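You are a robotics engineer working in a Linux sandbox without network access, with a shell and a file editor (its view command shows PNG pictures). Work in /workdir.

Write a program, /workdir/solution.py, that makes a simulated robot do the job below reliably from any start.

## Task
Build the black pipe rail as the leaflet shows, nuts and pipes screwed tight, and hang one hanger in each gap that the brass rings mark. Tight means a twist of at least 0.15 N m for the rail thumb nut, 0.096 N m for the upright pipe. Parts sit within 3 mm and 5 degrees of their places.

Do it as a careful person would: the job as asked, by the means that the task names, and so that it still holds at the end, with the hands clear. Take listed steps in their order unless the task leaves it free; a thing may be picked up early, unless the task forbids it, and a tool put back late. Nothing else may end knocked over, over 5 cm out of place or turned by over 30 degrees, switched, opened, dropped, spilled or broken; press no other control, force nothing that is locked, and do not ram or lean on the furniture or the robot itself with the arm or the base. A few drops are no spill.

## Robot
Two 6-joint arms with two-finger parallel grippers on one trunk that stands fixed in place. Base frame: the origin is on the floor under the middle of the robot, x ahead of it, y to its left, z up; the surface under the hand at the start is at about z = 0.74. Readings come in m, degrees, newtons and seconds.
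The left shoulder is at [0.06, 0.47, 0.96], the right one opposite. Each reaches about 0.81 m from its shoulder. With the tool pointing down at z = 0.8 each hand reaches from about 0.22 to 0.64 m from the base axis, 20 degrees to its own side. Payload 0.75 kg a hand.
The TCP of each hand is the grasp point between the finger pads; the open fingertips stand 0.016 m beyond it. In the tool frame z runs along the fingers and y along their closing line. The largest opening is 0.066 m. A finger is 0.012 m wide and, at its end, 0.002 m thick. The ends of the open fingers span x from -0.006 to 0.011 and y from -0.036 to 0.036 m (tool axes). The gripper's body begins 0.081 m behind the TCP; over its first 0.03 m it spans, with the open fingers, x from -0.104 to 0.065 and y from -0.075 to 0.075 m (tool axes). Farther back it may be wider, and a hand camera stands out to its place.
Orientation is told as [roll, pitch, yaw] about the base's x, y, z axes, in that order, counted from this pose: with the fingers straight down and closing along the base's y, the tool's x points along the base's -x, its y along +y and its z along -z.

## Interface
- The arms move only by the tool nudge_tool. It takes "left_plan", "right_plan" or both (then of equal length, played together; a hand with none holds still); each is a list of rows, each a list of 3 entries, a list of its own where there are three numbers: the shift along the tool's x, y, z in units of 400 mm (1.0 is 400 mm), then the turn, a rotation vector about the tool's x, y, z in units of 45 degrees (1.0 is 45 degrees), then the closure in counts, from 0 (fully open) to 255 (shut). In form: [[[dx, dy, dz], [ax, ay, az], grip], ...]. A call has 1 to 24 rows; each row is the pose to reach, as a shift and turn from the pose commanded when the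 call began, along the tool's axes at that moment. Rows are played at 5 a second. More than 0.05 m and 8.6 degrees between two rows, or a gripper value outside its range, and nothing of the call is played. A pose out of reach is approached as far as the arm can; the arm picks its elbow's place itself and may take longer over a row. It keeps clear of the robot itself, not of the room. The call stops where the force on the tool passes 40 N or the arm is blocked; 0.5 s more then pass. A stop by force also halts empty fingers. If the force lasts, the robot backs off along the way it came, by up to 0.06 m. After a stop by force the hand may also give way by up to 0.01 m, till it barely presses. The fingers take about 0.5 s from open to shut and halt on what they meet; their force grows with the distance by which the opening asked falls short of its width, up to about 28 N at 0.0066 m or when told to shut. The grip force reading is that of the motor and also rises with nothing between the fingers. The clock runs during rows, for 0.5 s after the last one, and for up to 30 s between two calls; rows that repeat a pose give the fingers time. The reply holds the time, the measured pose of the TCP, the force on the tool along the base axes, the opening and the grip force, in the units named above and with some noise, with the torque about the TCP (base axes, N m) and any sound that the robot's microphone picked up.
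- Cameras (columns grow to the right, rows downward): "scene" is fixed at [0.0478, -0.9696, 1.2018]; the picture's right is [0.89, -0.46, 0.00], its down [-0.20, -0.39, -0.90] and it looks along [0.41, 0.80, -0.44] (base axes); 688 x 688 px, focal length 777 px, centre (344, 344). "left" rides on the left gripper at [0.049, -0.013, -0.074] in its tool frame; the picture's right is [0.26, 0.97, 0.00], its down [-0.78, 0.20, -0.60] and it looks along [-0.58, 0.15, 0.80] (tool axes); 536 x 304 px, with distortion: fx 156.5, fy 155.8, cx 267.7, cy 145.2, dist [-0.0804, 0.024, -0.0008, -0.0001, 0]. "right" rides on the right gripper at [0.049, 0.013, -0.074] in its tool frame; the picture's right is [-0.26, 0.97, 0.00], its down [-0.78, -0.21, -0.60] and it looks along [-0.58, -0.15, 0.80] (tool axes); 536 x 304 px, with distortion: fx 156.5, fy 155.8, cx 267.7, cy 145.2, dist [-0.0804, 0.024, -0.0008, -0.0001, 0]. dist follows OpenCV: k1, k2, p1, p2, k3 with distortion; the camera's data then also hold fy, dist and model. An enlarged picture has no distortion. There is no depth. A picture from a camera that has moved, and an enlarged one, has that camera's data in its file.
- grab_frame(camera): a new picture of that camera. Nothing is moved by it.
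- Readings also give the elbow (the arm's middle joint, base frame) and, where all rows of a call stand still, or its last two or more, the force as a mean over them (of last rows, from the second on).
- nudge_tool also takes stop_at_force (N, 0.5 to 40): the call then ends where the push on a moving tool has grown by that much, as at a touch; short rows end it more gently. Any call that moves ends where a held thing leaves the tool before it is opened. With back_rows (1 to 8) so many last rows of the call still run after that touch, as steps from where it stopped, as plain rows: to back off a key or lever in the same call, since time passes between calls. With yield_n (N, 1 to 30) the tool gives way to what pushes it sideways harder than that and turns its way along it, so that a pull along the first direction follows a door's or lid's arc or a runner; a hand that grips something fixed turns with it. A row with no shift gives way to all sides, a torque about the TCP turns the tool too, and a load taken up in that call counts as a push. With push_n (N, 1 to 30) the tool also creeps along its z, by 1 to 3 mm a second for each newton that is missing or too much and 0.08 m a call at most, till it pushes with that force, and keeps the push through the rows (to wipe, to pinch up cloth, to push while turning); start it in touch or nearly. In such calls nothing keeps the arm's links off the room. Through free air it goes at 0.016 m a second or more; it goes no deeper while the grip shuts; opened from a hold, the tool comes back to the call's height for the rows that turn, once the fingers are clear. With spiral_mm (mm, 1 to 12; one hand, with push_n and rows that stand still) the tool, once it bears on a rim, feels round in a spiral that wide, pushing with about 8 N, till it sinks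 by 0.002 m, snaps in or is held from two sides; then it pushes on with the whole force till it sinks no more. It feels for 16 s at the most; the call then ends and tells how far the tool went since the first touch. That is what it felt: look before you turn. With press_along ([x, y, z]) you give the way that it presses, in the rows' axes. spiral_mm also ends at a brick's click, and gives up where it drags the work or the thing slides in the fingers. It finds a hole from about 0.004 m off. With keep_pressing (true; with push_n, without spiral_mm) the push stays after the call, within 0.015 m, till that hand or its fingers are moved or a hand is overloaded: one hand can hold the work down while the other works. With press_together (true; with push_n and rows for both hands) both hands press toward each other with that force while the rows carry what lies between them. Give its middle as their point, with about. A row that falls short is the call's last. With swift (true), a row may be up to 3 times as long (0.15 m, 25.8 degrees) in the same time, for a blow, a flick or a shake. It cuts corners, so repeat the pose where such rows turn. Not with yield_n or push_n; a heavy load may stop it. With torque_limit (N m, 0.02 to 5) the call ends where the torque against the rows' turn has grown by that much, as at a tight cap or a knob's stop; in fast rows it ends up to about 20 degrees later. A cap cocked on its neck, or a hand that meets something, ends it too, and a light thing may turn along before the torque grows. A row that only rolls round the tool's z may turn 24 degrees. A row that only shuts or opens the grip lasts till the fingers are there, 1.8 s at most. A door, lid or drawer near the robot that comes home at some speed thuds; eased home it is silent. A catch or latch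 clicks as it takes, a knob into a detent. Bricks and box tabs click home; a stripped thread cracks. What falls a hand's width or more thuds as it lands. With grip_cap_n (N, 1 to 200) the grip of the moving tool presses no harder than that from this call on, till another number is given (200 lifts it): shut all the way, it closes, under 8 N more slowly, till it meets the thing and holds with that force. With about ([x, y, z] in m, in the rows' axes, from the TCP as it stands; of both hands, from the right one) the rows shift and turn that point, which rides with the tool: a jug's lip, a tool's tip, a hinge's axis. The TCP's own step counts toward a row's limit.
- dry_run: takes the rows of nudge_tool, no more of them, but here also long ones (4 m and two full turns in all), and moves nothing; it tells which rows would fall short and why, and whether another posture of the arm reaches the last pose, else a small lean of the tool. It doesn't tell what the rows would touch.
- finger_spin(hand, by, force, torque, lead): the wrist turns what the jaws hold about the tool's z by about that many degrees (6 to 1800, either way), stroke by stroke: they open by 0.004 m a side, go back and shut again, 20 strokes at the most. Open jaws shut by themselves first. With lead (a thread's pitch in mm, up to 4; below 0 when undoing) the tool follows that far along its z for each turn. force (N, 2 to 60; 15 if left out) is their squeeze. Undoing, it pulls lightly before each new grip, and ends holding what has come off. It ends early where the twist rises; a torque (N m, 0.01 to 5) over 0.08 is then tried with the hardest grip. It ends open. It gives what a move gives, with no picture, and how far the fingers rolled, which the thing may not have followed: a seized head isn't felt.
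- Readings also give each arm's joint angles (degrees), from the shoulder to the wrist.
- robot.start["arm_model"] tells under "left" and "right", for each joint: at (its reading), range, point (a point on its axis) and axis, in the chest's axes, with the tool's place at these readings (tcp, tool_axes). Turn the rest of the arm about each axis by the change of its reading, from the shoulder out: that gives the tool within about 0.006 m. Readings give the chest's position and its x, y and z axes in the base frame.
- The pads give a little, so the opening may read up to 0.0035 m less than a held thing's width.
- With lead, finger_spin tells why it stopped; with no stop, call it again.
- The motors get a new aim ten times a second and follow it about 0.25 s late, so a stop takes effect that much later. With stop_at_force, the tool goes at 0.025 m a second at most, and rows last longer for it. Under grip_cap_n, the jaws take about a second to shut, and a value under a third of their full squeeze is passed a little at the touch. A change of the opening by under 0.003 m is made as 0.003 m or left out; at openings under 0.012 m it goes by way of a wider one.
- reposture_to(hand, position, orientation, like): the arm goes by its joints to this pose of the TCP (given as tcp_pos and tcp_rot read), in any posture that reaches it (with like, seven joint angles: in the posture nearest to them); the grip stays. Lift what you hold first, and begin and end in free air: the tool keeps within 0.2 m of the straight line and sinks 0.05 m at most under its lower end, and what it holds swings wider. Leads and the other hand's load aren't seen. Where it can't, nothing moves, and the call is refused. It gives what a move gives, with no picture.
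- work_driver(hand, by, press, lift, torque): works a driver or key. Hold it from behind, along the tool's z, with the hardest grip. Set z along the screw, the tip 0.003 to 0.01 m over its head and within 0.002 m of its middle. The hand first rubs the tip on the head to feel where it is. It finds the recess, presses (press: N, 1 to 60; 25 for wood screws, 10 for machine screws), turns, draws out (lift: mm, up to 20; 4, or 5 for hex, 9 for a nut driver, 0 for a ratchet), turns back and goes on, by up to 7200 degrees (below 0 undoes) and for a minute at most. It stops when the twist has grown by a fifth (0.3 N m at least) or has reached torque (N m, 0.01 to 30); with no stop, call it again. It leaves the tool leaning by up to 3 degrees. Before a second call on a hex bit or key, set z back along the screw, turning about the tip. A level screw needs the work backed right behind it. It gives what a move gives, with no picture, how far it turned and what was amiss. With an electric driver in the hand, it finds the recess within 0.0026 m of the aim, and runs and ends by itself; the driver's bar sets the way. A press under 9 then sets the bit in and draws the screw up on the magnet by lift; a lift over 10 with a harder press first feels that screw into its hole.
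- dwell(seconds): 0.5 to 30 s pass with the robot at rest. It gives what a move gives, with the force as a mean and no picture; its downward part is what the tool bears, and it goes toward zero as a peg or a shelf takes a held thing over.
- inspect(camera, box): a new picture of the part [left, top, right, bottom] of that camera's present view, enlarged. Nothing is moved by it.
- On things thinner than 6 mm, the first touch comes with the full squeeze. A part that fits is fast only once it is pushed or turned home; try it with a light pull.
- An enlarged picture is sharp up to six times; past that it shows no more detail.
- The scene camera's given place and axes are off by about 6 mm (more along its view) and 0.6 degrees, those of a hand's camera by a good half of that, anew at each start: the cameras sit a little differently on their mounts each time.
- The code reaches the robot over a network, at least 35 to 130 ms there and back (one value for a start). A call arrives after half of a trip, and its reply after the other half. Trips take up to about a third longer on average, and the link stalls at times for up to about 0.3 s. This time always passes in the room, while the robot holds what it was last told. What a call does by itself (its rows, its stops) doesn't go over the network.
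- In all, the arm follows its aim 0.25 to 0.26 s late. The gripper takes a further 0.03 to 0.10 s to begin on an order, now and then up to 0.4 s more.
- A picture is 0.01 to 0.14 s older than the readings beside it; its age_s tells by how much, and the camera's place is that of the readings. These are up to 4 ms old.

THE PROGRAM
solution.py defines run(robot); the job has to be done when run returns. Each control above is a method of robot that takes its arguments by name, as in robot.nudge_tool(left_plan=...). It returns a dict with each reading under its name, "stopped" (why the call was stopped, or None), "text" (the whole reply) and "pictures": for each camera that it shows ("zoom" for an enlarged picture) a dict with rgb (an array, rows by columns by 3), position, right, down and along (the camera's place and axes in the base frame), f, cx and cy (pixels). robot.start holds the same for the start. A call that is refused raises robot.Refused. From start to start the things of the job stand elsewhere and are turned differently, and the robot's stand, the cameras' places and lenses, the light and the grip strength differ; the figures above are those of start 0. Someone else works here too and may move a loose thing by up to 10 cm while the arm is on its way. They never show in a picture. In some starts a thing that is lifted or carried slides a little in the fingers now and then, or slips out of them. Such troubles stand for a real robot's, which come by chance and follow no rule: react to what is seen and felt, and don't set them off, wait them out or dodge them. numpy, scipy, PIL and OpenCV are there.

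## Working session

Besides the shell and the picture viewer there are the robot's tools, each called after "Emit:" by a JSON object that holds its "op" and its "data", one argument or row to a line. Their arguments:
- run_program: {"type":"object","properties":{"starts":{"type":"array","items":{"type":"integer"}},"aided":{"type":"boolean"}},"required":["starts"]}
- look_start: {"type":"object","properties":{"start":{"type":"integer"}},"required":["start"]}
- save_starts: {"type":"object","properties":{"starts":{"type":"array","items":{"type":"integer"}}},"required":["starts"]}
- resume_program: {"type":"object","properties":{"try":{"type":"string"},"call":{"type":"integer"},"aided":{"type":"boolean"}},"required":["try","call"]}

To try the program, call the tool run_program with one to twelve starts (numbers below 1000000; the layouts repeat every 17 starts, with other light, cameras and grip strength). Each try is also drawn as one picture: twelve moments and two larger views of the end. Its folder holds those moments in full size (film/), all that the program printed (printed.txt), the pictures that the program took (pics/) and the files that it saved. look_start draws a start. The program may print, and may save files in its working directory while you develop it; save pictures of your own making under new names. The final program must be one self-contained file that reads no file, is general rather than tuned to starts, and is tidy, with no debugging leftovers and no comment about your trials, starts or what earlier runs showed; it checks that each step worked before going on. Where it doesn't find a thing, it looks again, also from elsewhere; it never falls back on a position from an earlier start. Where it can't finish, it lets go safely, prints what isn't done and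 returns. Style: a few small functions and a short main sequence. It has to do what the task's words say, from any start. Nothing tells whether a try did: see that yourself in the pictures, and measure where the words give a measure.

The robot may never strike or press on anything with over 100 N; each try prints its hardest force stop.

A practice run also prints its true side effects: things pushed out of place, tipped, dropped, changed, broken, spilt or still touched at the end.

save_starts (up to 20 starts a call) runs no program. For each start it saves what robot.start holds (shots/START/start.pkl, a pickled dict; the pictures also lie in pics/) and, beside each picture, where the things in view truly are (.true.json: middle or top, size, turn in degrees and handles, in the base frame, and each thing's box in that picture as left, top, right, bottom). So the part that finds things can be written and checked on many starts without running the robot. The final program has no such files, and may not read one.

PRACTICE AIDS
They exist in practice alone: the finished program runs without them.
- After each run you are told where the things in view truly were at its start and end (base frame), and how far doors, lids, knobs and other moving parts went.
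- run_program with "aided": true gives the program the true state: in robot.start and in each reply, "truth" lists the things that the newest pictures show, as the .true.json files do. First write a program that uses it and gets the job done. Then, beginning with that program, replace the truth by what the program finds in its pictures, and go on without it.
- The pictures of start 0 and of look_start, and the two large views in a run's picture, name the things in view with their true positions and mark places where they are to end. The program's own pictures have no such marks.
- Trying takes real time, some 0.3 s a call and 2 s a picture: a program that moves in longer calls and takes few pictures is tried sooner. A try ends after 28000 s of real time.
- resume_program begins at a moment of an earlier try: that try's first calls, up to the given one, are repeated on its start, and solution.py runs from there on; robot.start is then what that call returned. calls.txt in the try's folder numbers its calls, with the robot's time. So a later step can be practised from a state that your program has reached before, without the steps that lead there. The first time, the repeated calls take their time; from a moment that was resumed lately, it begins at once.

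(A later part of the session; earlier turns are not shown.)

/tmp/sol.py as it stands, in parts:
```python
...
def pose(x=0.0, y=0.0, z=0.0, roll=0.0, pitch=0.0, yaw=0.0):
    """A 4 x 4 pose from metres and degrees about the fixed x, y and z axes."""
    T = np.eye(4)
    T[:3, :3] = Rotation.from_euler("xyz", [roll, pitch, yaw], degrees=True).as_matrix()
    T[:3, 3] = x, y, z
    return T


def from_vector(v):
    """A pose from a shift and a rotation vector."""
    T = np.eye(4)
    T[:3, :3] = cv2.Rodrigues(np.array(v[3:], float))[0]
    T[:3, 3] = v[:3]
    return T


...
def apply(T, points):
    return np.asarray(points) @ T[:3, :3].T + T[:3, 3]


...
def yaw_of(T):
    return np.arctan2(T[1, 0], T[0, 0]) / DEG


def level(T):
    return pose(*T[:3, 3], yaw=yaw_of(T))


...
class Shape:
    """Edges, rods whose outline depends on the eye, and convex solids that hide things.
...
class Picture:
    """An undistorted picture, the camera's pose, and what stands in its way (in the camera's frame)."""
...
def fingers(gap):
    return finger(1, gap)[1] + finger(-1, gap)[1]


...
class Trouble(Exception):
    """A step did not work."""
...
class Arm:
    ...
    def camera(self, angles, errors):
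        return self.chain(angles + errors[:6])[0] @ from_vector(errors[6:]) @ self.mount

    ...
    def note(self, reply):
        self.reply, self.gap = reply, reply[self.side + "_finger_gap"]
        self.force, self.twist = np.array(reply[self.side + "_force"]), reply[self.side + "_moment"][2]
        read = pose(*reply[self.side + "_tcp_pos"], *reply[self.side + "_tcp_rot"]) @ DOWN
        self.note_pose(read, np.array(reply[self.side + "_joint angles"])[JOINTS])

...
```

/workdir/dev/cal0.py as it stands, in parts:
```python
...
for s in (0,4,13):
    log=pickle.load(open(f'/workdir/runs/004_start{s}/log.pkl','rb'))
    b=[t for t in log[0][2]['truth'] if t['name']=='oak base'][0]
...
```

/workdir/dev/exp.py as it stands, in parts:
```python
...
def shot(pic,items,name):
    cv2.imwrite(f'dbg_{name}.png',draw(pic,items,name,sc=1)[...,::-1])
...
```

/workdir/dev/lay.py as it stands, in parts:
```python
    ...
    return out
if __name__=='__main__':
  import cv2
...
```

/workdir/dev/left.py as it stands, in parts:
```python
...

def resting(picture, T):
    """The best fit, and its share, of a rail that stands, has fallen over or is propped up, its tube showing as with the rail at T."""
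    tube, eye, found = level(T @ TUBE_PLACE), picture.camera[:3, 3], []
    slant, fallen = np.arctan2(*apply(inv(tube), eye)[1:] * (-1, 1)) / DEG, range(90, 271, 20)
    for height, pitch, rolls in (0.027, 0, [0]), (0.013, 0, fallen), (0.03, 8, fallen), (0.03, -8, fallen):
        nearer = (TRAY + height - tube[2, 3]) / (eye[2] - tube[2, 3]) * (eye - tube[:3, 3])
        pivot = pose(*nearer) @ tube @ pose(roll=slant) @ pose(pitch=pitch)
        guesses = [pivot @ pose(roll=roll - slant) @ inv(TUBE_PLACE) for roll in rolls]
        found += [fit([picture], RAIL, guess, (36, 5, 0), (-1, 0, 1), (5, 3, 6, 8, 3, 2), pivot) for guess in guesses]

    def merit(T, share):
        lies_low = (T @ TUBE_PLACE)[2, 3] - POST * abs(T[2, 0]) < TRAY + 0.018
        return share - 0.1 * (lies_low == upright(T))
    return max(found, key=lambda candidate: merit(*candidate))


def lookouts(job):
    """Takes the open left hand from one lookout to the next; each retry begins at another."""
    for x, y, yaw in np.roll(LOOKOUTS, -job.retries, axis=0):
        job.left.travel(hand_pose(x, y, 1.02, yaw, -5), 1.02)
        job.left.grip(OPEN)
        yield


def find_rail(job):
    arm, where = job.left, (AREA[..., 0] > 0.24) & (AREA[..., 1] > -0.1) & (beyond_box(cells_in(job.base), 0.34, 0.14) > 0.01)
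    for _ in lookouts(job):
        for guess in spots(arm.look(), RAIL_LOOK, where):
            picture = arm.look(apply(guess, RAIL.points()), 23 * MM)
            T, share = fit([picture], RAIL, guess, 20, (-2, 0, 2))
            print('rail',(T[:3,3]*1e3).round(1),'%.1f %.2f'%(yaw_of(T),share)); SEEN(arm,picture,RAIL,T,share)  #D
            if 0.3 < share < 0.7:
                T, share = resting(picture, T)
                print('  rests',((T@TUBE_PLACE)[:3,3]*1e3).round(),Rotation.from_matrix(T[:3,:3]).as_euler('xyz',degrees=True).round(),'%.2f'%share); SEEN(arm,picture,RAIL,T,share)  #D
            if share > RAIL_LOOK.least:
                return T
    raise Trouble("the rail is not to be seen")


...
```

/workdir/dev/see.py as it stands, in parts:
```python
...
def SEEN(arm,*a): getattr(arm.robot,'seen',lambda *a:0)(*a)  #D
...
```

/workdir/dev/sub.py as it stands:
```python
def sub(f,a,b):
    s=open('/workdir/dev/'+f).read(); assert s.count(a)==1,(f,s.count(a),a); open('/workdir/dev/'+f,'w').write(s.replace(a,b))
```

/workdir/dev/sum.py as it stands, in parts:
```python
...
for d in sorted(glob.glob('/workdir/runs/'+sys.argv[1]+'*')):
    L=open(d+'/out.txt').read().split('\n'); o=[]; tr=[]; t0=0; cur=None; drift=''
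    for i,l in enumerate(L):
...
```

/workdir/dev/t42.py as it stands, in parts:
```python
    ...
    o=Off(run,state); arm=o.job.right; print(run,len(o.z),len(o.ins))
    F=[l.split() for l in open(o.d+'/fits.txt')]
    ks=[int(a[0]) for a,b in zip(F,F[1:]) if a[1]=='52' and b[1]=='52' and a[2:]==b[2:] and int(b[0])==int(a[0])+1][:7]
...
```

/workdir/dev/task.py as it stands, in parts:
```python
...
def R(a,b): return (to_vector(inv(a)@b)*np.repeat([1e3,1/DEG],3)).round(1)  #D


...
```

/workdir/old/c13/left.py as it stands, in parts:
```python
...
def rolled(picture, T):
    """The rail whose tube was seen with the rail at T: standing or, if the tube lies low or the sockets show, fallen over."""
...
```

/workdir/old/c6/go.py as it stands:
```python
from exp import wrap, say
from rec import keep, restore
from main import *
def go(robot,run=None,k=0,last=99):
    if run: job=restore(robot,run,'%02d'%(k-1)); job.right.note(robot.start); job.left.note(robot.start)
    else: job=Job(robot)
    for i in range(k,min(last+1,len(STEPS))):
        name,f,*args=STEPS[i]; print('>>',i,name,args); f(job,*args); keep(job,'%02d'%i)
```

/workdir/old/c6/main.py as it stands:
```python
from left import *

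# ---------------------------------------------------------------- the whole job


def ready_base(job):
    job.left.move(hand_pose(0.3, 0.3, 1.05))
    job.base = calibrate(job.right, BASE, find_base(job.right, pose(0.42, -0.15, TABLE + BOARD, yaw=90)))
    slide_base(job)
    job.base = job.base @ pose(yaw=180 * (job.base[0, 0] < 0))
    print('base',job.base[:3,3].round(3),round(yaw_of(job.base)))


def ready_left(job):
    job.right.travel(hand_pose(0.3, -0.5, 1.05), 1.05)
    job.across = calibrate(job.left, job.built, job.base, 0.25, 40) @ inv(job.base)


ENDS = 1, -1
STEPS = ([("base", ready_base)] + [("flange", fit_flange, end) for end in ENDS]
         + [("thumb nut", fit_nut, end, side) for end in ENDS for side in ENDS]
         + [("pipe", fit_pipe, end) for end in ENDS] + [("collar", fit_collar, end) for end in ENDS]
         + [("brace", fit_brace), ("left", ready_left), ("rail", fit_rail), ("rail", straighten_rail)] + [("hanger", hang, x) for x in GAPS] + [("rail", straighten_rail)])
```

View /workdir/tmp/a.png

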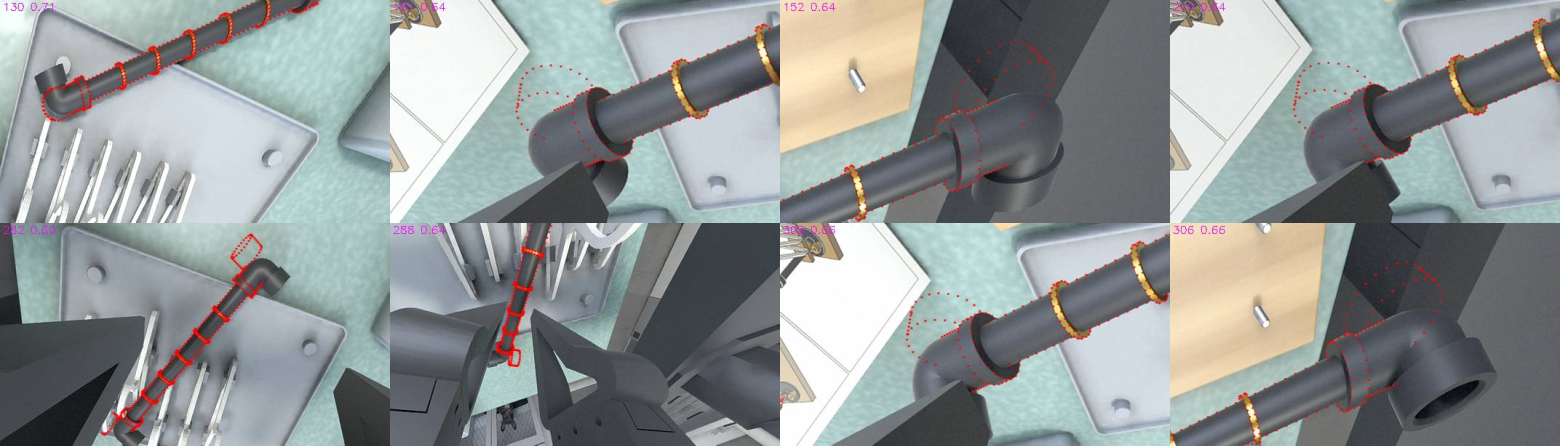

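```bash
cd /workdir/dev; cat > /tmp/x.py <<'EOF'
from sub import sub
s=open('left.py').read(); a=s.index('def resting'); b=s.index('def lookouts')
s=s[:a]+'''def rolled(pictures, T, rolls):
    """The rail at T, turned about its tube by that of the rolls at which its sockets fit best, and their share."""
    sockets = SOCKETS + Shape(solids=RAIL.solids[:-2])
    return fit(pictures, sockets, T, 0, rolls, (0.5, 0.5, 0.5, 0.2, 0.2, 4), T @ TUBE_PLACE @ pose(pitch=90))


def fit_tube(picture, T):
    """The best fit, and its share, of a tube that is raised, lies low or is propped up, and shows much as with the rail at T."""
    tube, eye, found = level(T @ TUBE_PLACE), picture.camera[:3, 3], []
    slant = np.arctan2(*apply(inv(tube), eye)[1:] * (-1, 1)) / DEG
    for height, pitch in (0.027, 0), (0.013, 0), (0.021, 4), (0.021, -4), (0.033, 9), (0.033, -9):
        nearer = (TRAY + height - tube[2, 3]) / (eye[2] - tube[2, 3]) * (eye - tube[:3, 3])
        guess = pose(*nearer) @ tube @ pose(roll=slant) @ pose(pitch=pitch)
        found.append(fit([picture], TUBE.at(pose(pitch=90)), guess, (36, 5, 0), range(-2, 3), (5, 3, 6, 0.01, 3, 2)))
    tube, share = max(found, key=lambda candidate: candidate[1])
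    return pose(*tube[:3, 3], 0, -np.arcsin(tube[2, 0]) / DEG, yaw_of(tube)), share


def resting(picture, tube):
    """The rail with this tube: standing or, if the tube lies low or the sockets show, fallen over."""
    T = tube @ inv(TUBE_PLACE)
    fallen, share = rolled([picture], T, range(70, 291, 3))
    print('  sockets',R(T,fallen)[3],'%.2f'%share,'low %.0f'%(1e3*(tube[2,3]-POST*abs(tube[2,0]))))  #D
    return fallen if share > 0.5 or tube[2, 3] - POST * abs(tube[2, 0]) < TRAY + 0.018 else T


'''+s[b:]
open('left.py','w').write(s)
a=s.index('            if 0.3 < share < 0.7:'); b=s.index('    raise Trouble("the rail is not to be seen")')
s=s[:a]+'''            tube, share = fit_tube(picture, T)
            print('  tube',(tube[:3,3]*1e3).round(),'%.2f'%share); SEEN(arm,picture,RAIL,resting(picture,tube),share)  #D
            if share > RAIL_LOOK.least:
                return resting(picture, tube)
'''+s[b:]
s=s.replace("            T, share = fit([picture], RAIL, guess, 20, (-2, 0, 2))\n","            T, _ = fit([picture], RAIL, guess, 20, (-2, 0, 2))\n").replace("'%.1f %.2f'%(yaw_of(T),share)); SEEN(arm,picture,RAIL,T,share)","'%.1f %.2f'%(yaw_of(T),_))")
open('left.py','w').write(s)
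EOF
PYTHONPATH=.:$PYTHONPATH python /tmp/x.py; cat > t51.py <<'EOF'
import sys,time; from fin import *; from dbg import draw,sheet,pickle
def load(run):
    F=Fin(run); job=pickle.load(open(F.d+'/state_14.pkl','rb')); log=pickle.load(open(F.d+'/log.pkl','rb'))
    def pic(a,n):
        r=next(e for _,_,e,_ in log[n::-1] if 'left_joint angles' in e); a.note(r)
        return Picture(F.shot(n),a.camera(a.angles,a.errors),fingers(a.gap).at(inv(from_vector(a.errors[6:])@a.mount)))
    return F,job,pic
if __name__=='__main__':
  for run in ('073_start240','073_start241','073_start243','073_start244','071_start253','074_start240','074_start244','074_start246','074_start238'):
    F,job,pic=load(run); fits=[l for l in open(F.d+'/fits.txt')]; print(run)
    for l in open(F.d+'/out.txt'):
        if not l.startswith('rail ['): continue
        pos=l[5:l.index(']')+1]; n=int(next(f for f in fits if pos in f).split()[0]); T=pose(*np.array(pos[1:-1].split(),float)*MM,yaw=float(l.split()[-2]))
        p=pic(job.left,n); U,s=fit_tube(p,T)
        if s>.33: print(' ',n,l.split()[-1],'-> %.2f'%s,(U[:3,3]*1e3).round(),Rotation.from_matrix(U[:3,:3]).as_euler('xyz',degrees=True).round()[1:],end=''); resting(p,U)
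EOF
python t51.py
```

```text
073_start240
  94 0.74 -> 0.74 [457. 273. 771.] [-1.  3.]  sockets 97.3 0.29 low 770
  150 0.50 -> 0.73 [446. 234. 757.] [0. 2.]  sockets 92.6 0.62 low 757
  202 0.39 -> 0.71 [452. 233. 756.] [-0.  4.]  sockets 92.1 0.67 low 756
  212 0.23 -> 0.48 [451. 235. 758.] [1. 2.]  sockets 89.1 0.46 low 757
  217 0.50 -> 0.69 [451. 233. 758.] [1. 4.]  sockets 91.6 0.61 low 757
  236 0.25 -> 0.50 [451. 235. 758.] [1. 2.]  sockets 88.7 0.44 low 756
  242 0.43 -> 0.69 [452. 233. 758.] [0. 4.]  sockets 91.5 0.60 low 757
  250 0.46 -> 0.56 [453. 233. 754.] [-1.  4.]  sockets 93.3 0.52 low 751
  269 0.44 -> 0.69 [451. 233. 758.] [1. 4.]  sockets 91.8 0.61 low 757
  277 0.49 -> 0.59 [451. 233. 762.] [2. 4.]  sockets 94.7 0.53 low 758
  328 0.41 -> 0.70 [451. 224. 756.] [-0.  5.]  sockets 92.0 0.73 low 756
  336 0.29 -> 0.68 [450. 223. 758.] [1. 4.]  sockets 90.4 0.70 low 757
  342 0.46 -> 0.70 [451. 223. 758.] [0. 4.]  sockets 91.6 0.60 low 757
  361 0.23 -> 0.67 [450. 223. 758.] [0. 4.]  sockets 90.5 0.74 low 757
  367 0.51 -> 0.69 [451. 223. 758.] [0. 4.]  sockets 91.5 0.63 low 757
  386 0.50 -> 0.70 [451. 223. 758.] [0. 5.]  sockets 92.1 0.62 low 757
  405 0.46 -> 0.57 [450. 224. 756.] [-1.  4.]  sockets 91.6 0.53 low 754
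073_start241
  86 0.40 -> 0.75 [473. 330. 773.] [-0.  1.]  sockets -70.1 0.13 low 773
  95 0.76 -> 0.82 [474. 331. 771.] [-1.  1.]  sockets -69.5 0.09 low 770
  161 0.60 -> 0.64 [448. 340. 761.] [  2. -30.]  sockets 96.9 0.69 low 757
  222 0.56 -> 0.63 [450. 185. 771.] [  3. -50.]  sockets 142.4 0.69 low 765
  238 0.43 -> 0.71 [450. 182. 771.] [  3. -49.]  sockets 147.6 0.74 low 765
  244 0.60 -> 0.64 [450. 185. 771.] [  3. -50.]  sockets 146.2 0.73 low 766
  261 0.61 -> 0.65 [450. 185. 771.] [  3. -50.]  sockets 146.2 0.73 low 766
  281 0.59 -> 0.69 [448. 185. 775.] [  5. -49.]  sockets 141.7 0.73 low 765
073_start243
  105 0.64 -> 0.66 [423. 360. 770.] [ 1. 16.]  sockets -88.7 0.14 low 769
  161 0.44 -> 0.52 [430. 365. 756.] [ -0. -55.]  sockets 103.6 0.46 low 755
  171 0.45 -> 0.62 [429. 367. 760.] [ -3. -55.]  sockets 89.0 0.78 low 753
  230 0.40 -> 0.68 [410. 246. 772.] [ 9. 27.]  sockets 124.7 0.57 low 753
  236 0.57 -> 0.60 [409. 246. 774.] [10. 27.]  sockets 124.9 0.78 low 753
  256 0.22 -> 0.35 [379. 233. 777.] [ 9. 24.]  sockets 154.3 0.19 low 756
  258 0.34 -> 0.35 [629. 475. 757.] [ -1. -88.]  sockets -70.7 0.20 low 755
  263 0.40 -> 0.71 [409. 246. 771.] [ 8. 27.]  sockets 125.0 0.61 low 752
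  269 0.39 -> 0.55 [409. 245. 771.] [ 9. 27.]  sockets 123.8 0.52 low 752
  276 0.46 -> 0.50 [409. 246. 775.] [10. 27.]  sockets 123.6 0.56 low 753
  295 0.39 -> 0.71 [409. 246. 771.] [ 9. 27.]  sockets 125.1 0.59 low 753
  301 0.38 -> 0.55 [414. 247. 753.] [ 3. 27.]  sockets 123.3 0.33 low 747
  308 0.48 -> 0.51 [409. 246. 775.] [10. 27.]  sockets 124.8 0.56 low 753
  327 0.39 -> 0.55 [410. 246. 764.] [ 6. 27.]  sockets 123.1 0.44 low 751
  334 0.46 -> 0.53 [407. 248. 766.] [ 5. 26.]  sockets 122.5 0.54 low 754
073_start244
  97 0.75 -> 0.80 [488. 269. 771.] [ 0. -1.]  sockets 178.6 0.23 low 771
  148 0.45 -> 0.77 [488. 221. 757.] [ 0. -2.]  sockets -155.2 0.79 low 756
  211 0.27 -> 0.64 [487. 219. 757.] [ 1. -3.]  sockets -155.9 0.78 low 755
  219 0.29 -> 0.74 [486. 219. 758.] [ 1. -2.]  sockets -155.6 0.65 low 756
  228 0.36 -> 0.60 [487. 219. 757.] [ 0. -3.]  sockets -155.9 0.67 low 756
  235 0.46 -> 0.56 [487. 219. 756.] [-1. -3.]  sockets -156.3 0.58 low 754
  257 0.34 -> 0.75 [487. 220. 757.] [ 0. -3.]  sockets -155.5 0.64 low 756
  265 0.35 -> 0.61 [485. 219. 763.] [ 2. -3.]  sockets -156.7 0.57 low 758
  273 0.47 -> 0.56 [487. 219. 756.] [-1. -3.]  sockets -156.1 0.60 low 754
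  295 0.35 -> 0.59 [485. 219. 762.] [ 2. -3.]  sockets -156.3 0.59 low 758
  303 0.48 -> 0.54 [487. 219. 756.] [-0. -3.]  sockets -156.1 0.59 low 756
071_start253
  100 0.65 -> 0.65 [465. 369. 768.] [ 1. 25.]  sockets -87.5 0.09 low 765
074_start240
  93 0.74 -> 0.75 [457. 272. 771.] [-0.  2.]  sockets 105.3 0.20 low 770
  142 0.57 -> 0.72 [440. 256. 756.] [-0.  8.]  sockets 97.8 0.72 low 755
  195 0.43 -> 0.75 [476. 251. 755.] [-1. -5.]  sockets 91.3 0.62 low 753
074_start244
  97 0.76 -> 0.80 [489. 267. 770.] [-0. -1.]  sockets 178.8 0.23 low 770
  148 0.61 -> 0.75 [482. 218. 759.] [ 1. -3.]  sockets -153.2 0.74 low 758
  196 0.44 -> 0.68 [483. 227. 785.] [-14.  -4.]  sockets -86.1 0.90 low 756
  247 0.68 -> 0.79 [532. 189. 768.] [-1. 19.]  sockets -80.2 0.15 low 766
  265 0.49 -> 0.59 [535. 186. 769.] [-0. 18.]  sockets 78.5 0.19 low 768
  283 0.69 -> 0.80 [547. 181. 771.] [-1. 17.]  sockets 175.7 0.17 low 769
  302 0.43 -> 0.55 [584. 190. 765.] [-3. 18.]  sockets 89.6 0.15 low 758
  310 0.59 -> 0.64 [547. 181. 770.] [-1. 17.]  sockets -148.3 0.20 low 768
074_start246
  100 0.74 -> 0.78 [400. 322. 770.] [ 1. 22.]  sockets -73.3 0.15 low 769
  130 0.71 -> 0.82 [405. 302. 760.] [ 3. 36.]  sockets 88.8 0.63 low 754
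  181 0.67 -> 0.77 [424. 263. 761.] [-3. 23.]  sockets -156.4 0.76 low 755
  243 0.33 -> 0.68 [418. 186. 778.] [11. 43.]  sockets -135.3 0.77 low 754
  282 0.55 -> 0.70 [405. 203. 776.] [ 7. 61.]  sockets -104.0 0.64 low 762
074_start238
  93 0.64 -> 0.63 [375. 277. 770.] [ -0. -16.]  sockets -89.3 0.16 low 769
  144 0.63 -> 0.70 [389. 234. 761.] [2. 2.]  sockets 97.0 0.60 low 756
  193 0.54 -> 0.65 [456. 238. 759.] [  1. -22.]  sockets -91.7 0.51 low 757
```

```bash
cd /workdir/dev; cat left.py; cat main.py
```

```text
from task import *

# ---------------------------------------------------------------- the left hand's work, watched by the right camera

REST = {"left": hand_pose(0.3, 0.3, 1.05), "right": hand_pose(0.3, -0.5, 1.05)}
LOOKOUTS = [(0.38, 0.22, -90), (0.30, 0.18, -90), (0.44, 0.30, -90), (0.34, 0.14, -90), (0.36, 0.24, 0), (0.46, 0.16, 0)]
RAIL_PLACE = pose(z=143 * MM)
GAPS = 0.081, 0.048, 0.016, -0.016, -0.048, -0.081
THROAT = [(-54, 58), (-42, 62), (-36, 63.5), (-30, 65), (-24, 67), (-19, 69.5),
          (-14, 72.5), (-9.5, 75.3), (-6, 78), (-3.5, 81), (-1.5, 84.5)]
HIGH = 1.0


def backed(tool, mm):
    return tool @ pose(z=-mm * MM)


def calibrate_left(job):
    job.right.travel(REST["right"], 1.05)
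    job.across = calibrate(job.left, job.built, job.base, 0.22, 40) @ inv(job.base)


def rolled(pictures, T, rolls):
    """The rail at T, turned about its tube by that of the rolls at which its sockets fit best, and their share."""
    sockets = SOCKETS + Shape(solids=RAIL.solids[:-2])
    return fit(pictures, sockets, T, 0, rolls, (0.5, 0.5, 0.5, 0.2, 0.2, 4), T @ TUBE_PLACE @ pose(pitch=90))


def fit_tube(picture, T):
    """The best fit, and its share, of a tube that is raised, lies low or is propped up, and shows much as with the rail at T."""
    tube, eye, found = level(T @ TUBE_PLACE), picture.camera[:3, 3], []
    slant = np.arctan2(*apply(inv(tube), eye)[1:] * (-1, 1)) / DEG
    for height, pitch in (0.027, 0), (0.013, 0), (0.021, 4), (0.021, -4), (0.033, 9), (0.033, -9):
        nearer = (TRAY + height - tube[2, 3]) / (eye[2] - tube[2, 3]) * (eye - tube[:3, 3])
        guess = pose(*nearer) @ tube @ pose(roll=slant) @ pose(pitch=pitch)
        found.append(fit([picture], TUBE.at(pose(pitch=90)), guess, (36, 5, 0), range(-2, 3), (5, 3, 6, 0.01, 3, 2)))
    tube, share = max(found, key=lambda candidate: candidate[1])
    return pose(*tube[:3, 3], 0, -np.arcsin(tube[2, 0]) / DEG, yaw_of(tube)), share


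def resting(picture, tube):
    """The rail with this tube: standing or, if the tube lies low or the sockets show, fallen over."""
    T = tube @ inv(TUBE_PLACE)
    fallen, share = rolled([picture], T, range(70, 291, 3))
    print('  sockets',R(T,fallen)[3],'%.2f'%share,'low %.0f'%(1e3*(tube[2,3]-POST*abs(tube[2,0]))))  #D
    return fallen if share > 0.5 or tube[2, 3] - POST * abs(tube[2, 0]) < TRAY + 0.018 else T


def lookouts(job):
    """Takes the open left hand from one lookout to the next; each retry begins at another."""
    for x, y, yaw in np.roll(LOOKOUTS, -job.retries, axis=0):
        job.left.travel(hand_pose(x, y, 1.02, yaw, -5), 1.02)
        job.left.grip(OPEN)
        yield


def find_rail(job):
    arm, where = job.left, (AREA[..., 0] > 0.24) & (AREA[..., 1] > -0.1) & (beyond_box(cells_in(job.base), 0.34, 0.14) > 0.01)
    for _ in lookouts(job):
        for guess in spots(arm.look(), RAIL_LOOK, where):
            picture = arm.look(apply(guess, RAIL.points()), 23 * MM)
            T, _ = fit([picture], RAIL, guess, 20, (-2, 0, 2))
            print('rail',(T[:3,3]*1e3).round(1),'%.1f %.2f'%(yaw_of(T),_))  #D
            tube, share = fit_tube(picture, T)
            print('  tube',(tube[:3,3]*1e3).round(),'%.2f'%share); SEEN(arm,picture,RAIL,resting(picture,tube),share)  #D
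            if share > RAIL_LOOK.least:
                return resting(picture, tube)
    raise Trouble("the rail is not to be seen")


def find_hanger(job):
    """The nearest of the hangers that are seen to stand in the row."""
    arm, middle = job.left, pose(0.39, 0.17, TRAY, yaw=90)
    for _ in lookouts(job):
        picture = arm.look(apply(middle, [(0.14 * i, 0.2 * j, 0) for i in (1, -1) for j in (1, -1)]))
        T, share = fit([picture], HANGER, search([picture], HANGER, middle, (110, 220, 0), range(-9, 10, 3), 1.5), 4)
        row = [fit([picture], HANGER, T @ pose(y=0.034 * k), 8, spread=(5, 3, 1, 1, 0.5, 1)) for k in range(5, -1, -1)]
        print('row',(T[:3,3]*1e3).round(1),'%.2f'%share,np.round([s for _,s in row],2))  #D
        SEEN(arm,picture,HANGER,T,share)  #D
        if share > 0.52:
            return next((other for other, share in row if share > 0.56), T)
    raise Trouble("no hanger is to be seen")


def take_left(arm, name, T, hand, width):
    """Closes in along the fingers, grips and lifts."""
    arm.move(backed(T @ hand, 32), 10 * MM)
    if not arm.trace([backed(T @ hand, mm) for mm in (25, 18, 12, 6, 0)]):
        raise Trouble("the left hand is held up")
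    seize(arm, name, T, hand, width)
    print('  lifted',arm.gap,arm.force)  #D


def lay_rail(arm, T):
    """Lays the rail that was taken at T, on its back, down on its side and away from what it leaned on."""
    side, tube = np.sign(-arm.tool[1, 2] - 0.13), pose(*(T @ TUBE_PLACE)[:3, 3], yaw=(yaw_of(T) + 90) % 180 - 90)
    goal = tool_for(arm, tube @ pose(y=0.02 * side, roll=45 * side) @ inv(tube) @ T)
    arm.arrive(above(goal, 25), (2, 3, 3))
    lower(arm, above(goal, 2), 6)
    let_go(arm, 28, 60)


def fetch_rail(job):
    """Takes the rail by its tube, from the side on which the hand will put it on; the hand leans little toward the hangers."""
    arm, T = job.left, find_rail(job)
    angles = np.sort(abs(np.copysign(np.arccos(np.clip(T[2, 2], -1, 1)), T[1, 2]) / DEG - np.array([-15, 30])))
    angle, short, opening = (55, 7, 27) if upright(T) else (np.clip(87, *angles), 11, 24)
    hand = TUBE_PLACE @ pose(0.018, roll=-angle) @ DOWN @ pose(z=-short * MM)
    T = min(T, T @ pose(yaw=180), key=lambda T: (T @ hand)[:3, 2] @ (0, 1, 7))
    arm.grip(opening)
    arm.travel(backed(T @ hand, 45), HIGH)
    T0=T  #D
    T, share = sight(arm, RAIL, T, 8, spread=(2, 3, 3, 1, 0.5, 1))
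    print('  near',R(T0,T),'%.2f'%share)  #D
    if share < 0.33:
        raise Trouble("the rail is no longer where it was")
    take_left(arm, "rail", T, hand, 16.5)
    if angle > 97:
        lay_rail(arm, T)
        raise Trouble("the rail had to be turned over")
    if not upright(T):
        arm.travel(hand_pose(*arm.tool[:2, 3], HIGH), HIGH)


def hanger_grip(arm, T):
    """The tool's pose on the hanger at T, and the twist of both that keeps the hand off the robot's body."""
    for lean in 0, 6, 12:
        for tilt in 54, 48, 42:
            tips = hand_pose(-1 * MM, 0, 45 * MM, 180, tilt)
            hand, twist = tips @ pose(-3 * MM, 0, -16 * MM), tips @ pose(roll=lean) @ inv(tips)
            tool = pose(-5 * MM) @ T @ twist @ hand
            if arm.strain(tool) < 1 and arm.clears_body(tool):
                print('  grip',tilt,lean) if lean or tilt<54 else 0  #D
                return hand, twist
    raise Trouble("the left hand does not get to the hanger")


def take_hanger(job, T):
    """Takes the hanger near T and notes where the next may stand: behind it, or at the row's near end. Tells whether one was there."""
    arm = job.left
    hand, twist = hanger_grip(arm, T)
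    arm.grip(18)
    for aside, span, spread in (pose(0.02, 0.06, 0.03), 8, (5, 2, 2, 1, 0.5, 1)), (pose(), 3, (0.5, 2, 1, 1, 0.3, 1)):
        arm.travel(backed(T @ aside @ twist @ hand, 45), 0.85 + 3 * aside[2, 3])
        T0=T  #D
        T, share = sight(arm, HANGER, T, span, spread=spread)
        print('  side',R(T0,T),'%.2f'%share)  #D
        if share < 0.4:
            return False
    job.slots = [level(T) @ pose(y=0.034 * k) for k in (0, -1, 5)]
    take_left(arm, "hanger", T @ twist, hand, 4.5)
    job.slots = [slot for slot in job.slots[1:] if slot[0, 3] > 0.22]
    return True


def fetch_hanger(job):
    slots, job.slots = job.slots, []
    if not any(take_hanger(job, slot) for slot in slots) and not take_hanger(job, find_hanger(job)):
        raise Trouble("the hanger is no longer where it was")


def ends_of(shape, lowest):
    points = shape.points()
    return [points[(end * points[:, 0] > 0.08) & (points[:, 2] > lowest)] for end in (1, -1)]


def watch_from(job, x, azimuth, tilt, details):
    """Aims the right camera at the rail's place, x along it, and learns the base's pose from there."""
    view = job.base @ hand_pose(0, 0, 0, azimuth + job.jitter(3), tilt + job.jitter(1))
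    eye = apply(job.base, (x, 0, 0.157)) - 0.26 * view[:3, :3] @ unit(np.array([-0.18, 0, 1]))
    view[:3, 3] += eye - (view @ job.right.mount)[:3, 3]
    job.right.travel(job.right.drawn_in(view), HIGH)
    T, share = sight(job.right, job.built, job.base, 8, details, spread=(3, 3, 2, 0.02, 0.02, 0.5))
    print('  watch',R(job.base,T),'%.2f'%share)  #D
    if share < 0.4:
        raise Trouble("the base is not where it was")
    job.base = level(T)


def watched(job, shape, spread, details=None):
    """Learns how the load truly sits in the left hand. Tells whether it was seen."""
    arm = job.left
    arm.settle()
    if not holding(arm):
        raise Trouble("the part has left the hand")
    hand = inv(job.across) @ arm.tool
    screen = (fingers(arm.gap).at(hand) + job.built.at(job.base)).at(inv(job.right.tool))
    T, share = sight(job.right, shape, hand @ arm.load.held, 8, details, screen, turns=np.arange(-14, 15), spread=spread,
                     pivot=hand @ pose(z=10 * MM, roll=90))
    print('  watched',R(hand@arm.load.held,T),'%.2f'%share,'at',R(job.base,T))  #D
    if share > 0.4:
        arm.load = arm.load._replace(held=inv(hand) @ T)
    return share > 0.4


def left_goal(job, place):
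    return tool_for(job.left, job.across @ job.base @ place)


def off_place(job, place):
    """The pose of the left hand's load as seen from a place."""
    return inv(job.across @ job.base @ place) @ job.left.tool @ job.left.load.held


def rail_at(job):
    """How far the rail is shifted and turned off its place, or None if it is not there."""
    watch_from(job, 0, 80, 25, ends_of(job.built, 0.03))
    T, share = sight(job.right, RAIL, job.base @ RAIL_PLACE, 4, ends_of(RAIL, -1), spread=(1, 1, 2, 8, 1, 0.5))
    print('rail sits',R(job.base@RAIL_PLACE,T),'%.2f'%share)  #D
    return to_vector(inv(job.base @ RAIL_PLACE) @ T) if share > 0.4 else None


def put_rail(job):
    arm, view = job.left, (RAIL, (3, 3, 2, 1, 3, 3), ends_of(RAIL, -1))
    if not holding(arm):
        fetch_rail(job)
    watch_from(job, 0, 80, 25, ends_of(job.built, 0.1))
    for _ in range(5):
        arm.travel(left_goal(job, above(RAIL_PLACE, 38)), HIGH)
        if not watched(job, *view):
            raise Trouble("the rail is not seen in the hand")
        arm.arrive(left_goal(job, above(RAIL_PLACE, 19)), (0.8, 2.5, 0.4))
        watched(job, *view)
        lower(arm, left_goal(job, above(RAIL_PLACE, 1)), 11)
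        watched(job, *view)
        if apply(off_place(job, RAIL_PLACE), [(POST, 0, 0), (-POST, 0, 0)])[:, 2].max() < 6 * MM:
            arm.load = None
            arm.grip(50, leading=0)
            return arm.move(backed(arm.tool, 55), 10 * MM)
        arm.move(above(arm.tool, 25), 8 * MM)
    raise Trouble("the rail does not go onto the pipes")


def fit_rail(job):
    if not job.retries or holding(job.left) or rail_at(job) is None:
        put_rail(job)
    straighten_rail(job)
    job.built += RAIL.at(RAIL_PLACE)


def straighten_rail(job):
    """The rail can jam aslant on the pipes; a pinch at an elbow sets it upright."""
    arm = job.right
    for end in (-1, -1, 1, -1):
        off = rail_at(job)
        if off is None:
            raise Trouble("the rail is not on the pipes")
        if abs(off[2]) < 2.5 * MM and abs(off[3]) < 3 * DEG:
            return
        hold = job.base @ pose(end * 0.119) @ RAIL_PLACE @ pinch(21, 0, -3)
        arm.grip(50)
        arm.travel(above(hold, 30), HIGH)
        arm.arrive(hold)
        arm.grip(0)
        let_go(arm, OPEN, 50)
    raise Trouble("the rail does not stand upright")


def hooked(x, ahead, up, lean=0):
    """A hanger's place at x along the rail, with the rail's middle at these mm of its outline."""
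    return RAIL_PLACE @ pose(x, 0, 28 * MM, pitch=lean, yaw=90) @ pose(-ahead * MM, 0, -up * MM)


def threading(job, x):
    """The hanger's places on its way over the rail, leaning as far as the elbow and the wrist need to stay bent."""
    def path(lean):
        return [hooked(x + ahead * MM / 5, ahead, up, lean) for ahead, up in THROAT]

    def ease(lean):
        first, last = (job.left.angles_for(left_goal(job, path(lean)[k])) for k in (0, -1))
        return -np.inf if first is None or last is None else min(last[2] - 42, 2 * (first[4] - 12), 0) - 0.3 * abs(lean)
    lean=max(range(-10, 21, 5), key=ease); print('  lean',lean,round(ease(lean),1))  #D
    return path(max(range(-10, 21, 5), key=ease))


def hook_over(job, x):
    """Threads the held hanger over the rail, or draws it back out. Tells whether it is over."""
    arm, view = job.left, (HANGER, (4, 4, 1, 1, 1, 4))
    arm.travel(left_goal(job, threading(job, x)[0]), 0.96)
    if not watched(job, *view):
        raise Trouble("the hanger is not seen in the hand")
    path = threading(job, x)
    for stretch in path[:5], path[5:]:
        arm.trace([left_goal(job, place) for place in stretch])
        watched(job, *view)
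    ahead, aside, up = apply(inv(off_place(job, RAIL_PLACE)), (x, 0, 28 * MM)) / MM
    if ahead > -6 and up > 77 and abs(aside) < 8:
        return True
    arm.trace([left_goal(job, place) for place in path[-3::-1]])
    return False


def watch_gap(job, x):
    points = job.built.points()
    watch_from(job, x, 40, 50, [points[(points[:, 2] > 0.1) & (points[:, 0] > x - 0.05)]])


def hanger_in(job, x):
    """The pose on the base of the hanger that hangs in the gap at x, or None."""
    job.right.robot.dwell(seconds=2)
    T, share = sight(job.right, HANGER, job.base @ hooked(x, 0, 91), 10, load=job.screen())
    print('hung',R(job.base@hooked(x,0,91),T),'%.2f'%share)  #D
    return inv(job.base) @ T if share > 0.4 else None


def hang(job, x):
    arm, T = job.left, None
    if job.retries and not holding(arm):
        watch_gap(job, x)
        T = hanger_in(job, x)
    if T is None:
        if not holding(arm):
            fetch_hanger(job)
        watch_gap(job, x)
        if not any(hook_over(job, x) for _ in range(4)):
            raise Trouble("the hanger does not go over the rail")
        arm.load = None
        arm.grip(18)
        arm.move(pose(*0.055 * job.base[:3, 1]) @ arm.tool, 10 * MM)
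        T = hanger_in(job, x)
    if T is None:
        raise Trouble("the hanger does not hang")
    job.built += Shape(solids=HANGER.at(T).solids)
from left import *

# ---------------------------------------------------------------- the whole job


def calibrate_right(job):
    job.left.move(REST["left"])
    job.base = calibrate(job.right, BASE, find_base(job.right, BASE, job.base))
    look_round(job)


def withdraw(arm):
    """Frees the hand from the work and takes it to its rest, with its load if it has one."""
    if not holding(arm):
        arm.grip(arm.gap / MM + 10, leading=0)
        ways = [arm.drawn_in(T) for T in (backed(arm.tool, 45), above(arm.tool, 45))]
        arm.move(next((T for T in ways if arm.angles_for(T) is not None), arm.tool), 15 * MM)
    arm.travel(REST[arm.side], 1.05)
    if not arm.load:
        arm.grip(OPEN)


def put_back(arm):
    arm.travel(above(arm.load.home, 30), 1.05)
    arm.arrive(above(arm.load.home, 20), (1, 2, 2))
    lower(arm, arm.load.home)
    arm.load = None


def recover(job, afresh):
    """Takes stock after a step has failed; to begin afresh, the hands put their loads back."""
    for arm in job.left, job.right:
        if holding(arm) and afresh:
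            put_back(arm)
        withdraw(arm)
    if not job.right.load:
        job.base = find_base(job.right, job.built, job.base)
        if job.needed and job.clutter is not None:
            look_round(job)


def attempt(job, name, step, *details):
    """Tries a step several times. Tells whether it worked."""
    for retries in range(8):
        job.retries = retries
        try:
            if retries:
                recover(job, retries > 1)
            step(job, *details)
            return True
        except (Trouble, job.right.robot.Refused, ValueError, cv2.error) as trouble:
            print(f"Trouble with {name} at {max(job.left.reply['time'], job.right.reply['time']):.0f} s: {trouble}")
    return False


def clear_hands(job):
    for arm in job.left, job.right:
        if holding(arm):
            put_back(arm)
        withdraw(arm)


ENDS = POST, -POST
STEPS = [("finding the base", calibrate_right),
         ("sliding the base within the right hand's reach", slide_to_right_hand),
         *[("a flange", fit_part, "flange", pose(x, 0, SEAT)) for x in ENDS],
         *[("a thumb nut", fit_part, "nut", pose(x, y, SEAT + 5 * MM)) for x in ENDS for y in (STUD, -STUD)],
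         *[("a pipe", fit_part, "pipe", pose(x, 0, SEAT + 6 * MM)) for x in ENDS],
         *[("a collar", fit_part, "collar", pose(x, 0, SEAT + 17 * MM)) for x in ENDS],
         ("the brace", fit_part, "brace", pose(z=SEAT + 37 * MM)),
         ("sliding the base within the left hand's reach", slide_to_left_hand),
         ("finding the base with the left camera", calibrate_left),
         ("the top rail", fit_rail),
         *[("a hanger", hang, x) for x in GAPS],
         ("the last check of the top rail", straighten_rail)]


def run(robot):
    job, steps = Job(robot), list(STEPS)
    while steps and attempt(job, *steps[0]):
        steps.pop(0)
    try:
        clear_hands(job)
    except (Trouble, robot.Refused) as trouble:
        print("The hands are not clear:", trouble)
    print("Not done: " + ", ".join(step[0] for step in steps) if steps else "Done.")
```

```bash
cd /workdir/dev; cat t51.py; cat /workdir/solution.py; cat /workdir/tmp/stub.py; ls
```

```text
import sys,time; from fin import *; from dbg import draw,sheet,pickle
def load(run):
    F=Fin(run); job=pickle.load(open(F.d+'/state_14.pkl','rb')); log=pickle.load(open(F.d+'/log.pkl','rb'))
    def pic(a,n):
        r=next(e for _,_,e,_ in log[n::-1] if 'left_joint angles' in e); a.note(r)
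        return Picture(F.shot(n),a.camera(a.angles,a.errors),fingers(a.gap).at(inv(from_vector(a.errors[6:])@a.mount)))
    return F,job,pic
if __name__=='__main__':
  for run in ('073_start240','073_start241','073_start243','073_start244','071_start253','074_start240','074_start244','074_start246','074_start238'):
    F,job,pic=load(run); fits=[l for l in open(F.d+'/fits.txt')]; print(run)
    for l in open(F.d+'/out.txt'):
        if not l.startswith('rail ['): continue
        pos=l[5:l.index(']')+1]; n=int(next(f for f in fits if pos in f).split()[0]); T=pose(*np.array(pos[1:-1].split(),float)*MM,yaw=float(l.split()[-2]))
        p=pic(job.left,n); U,s=fit_tube(p,T)
        if s>.33: print(' ',n,l.split()[-1],'-> %.2f'%s,(U[:3,3]*1e3).round(),Rotation.from_matrix(U[:3,:3]).as_euler('xyz',degrees=True).round()[1:],end=''); resting(p,U)
import sys; sys.path.insert(0,'/workdir/dev')
from go import *
@wrap
def run(robot): left_test(robot,rails=range(999))
import sys; sys.path.insert(0,'/workdir/dev')
from go import *
@wrap
def run(robot): go(robot,tries=5)
__pycache__
arm.py
build.py
cal0.py
cal1.py
cal2.py
cal3.py
cal4.py
d1.py
d2.py
data.py
dbg.py
drag.py
dsum.py
edge.py
exp.py
fin.py
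find.py
fs.py
geo.py
go.py
j1.py
j2.py
j3.py
kin.py
lay.py
left.py
main.py
near.py
off.py
parts.py
pic.py
plot.py
r1.py
rec.py
see.py
see_old.py
showlog.py
showplan.py
simslide.py
sub.py
sum.py
t1.py
t10.py
t11.py
t12.py
t13.py
t14.py
t15.py
t16.py
t17.py
t18.py
t19.py
t2.py
t20.py
t21.py
t22.py
t23.py
t24.py
t25.py
t26.py
t27.py
t28.py
t29.py
t3.py
t30.py
t31.py
t32.py
t33.py
t34.py
t35.py
t36.py
t37.py
t38.py
t39.py
t4.py
t40.py
t41.py
t42.py
t43.py
t44.py
t45.py
t46.py
t47.py
t48.py
t49.py
t5.py
t50.py
t51.py
t6.py
t7.py
t8.py
t9.py
task.py
v1.py
v2.py
v3.py
v4.py
v5.py
v6.py
v7.py
v8.py
v9.py
views.py
vis0.py
zs.py
```

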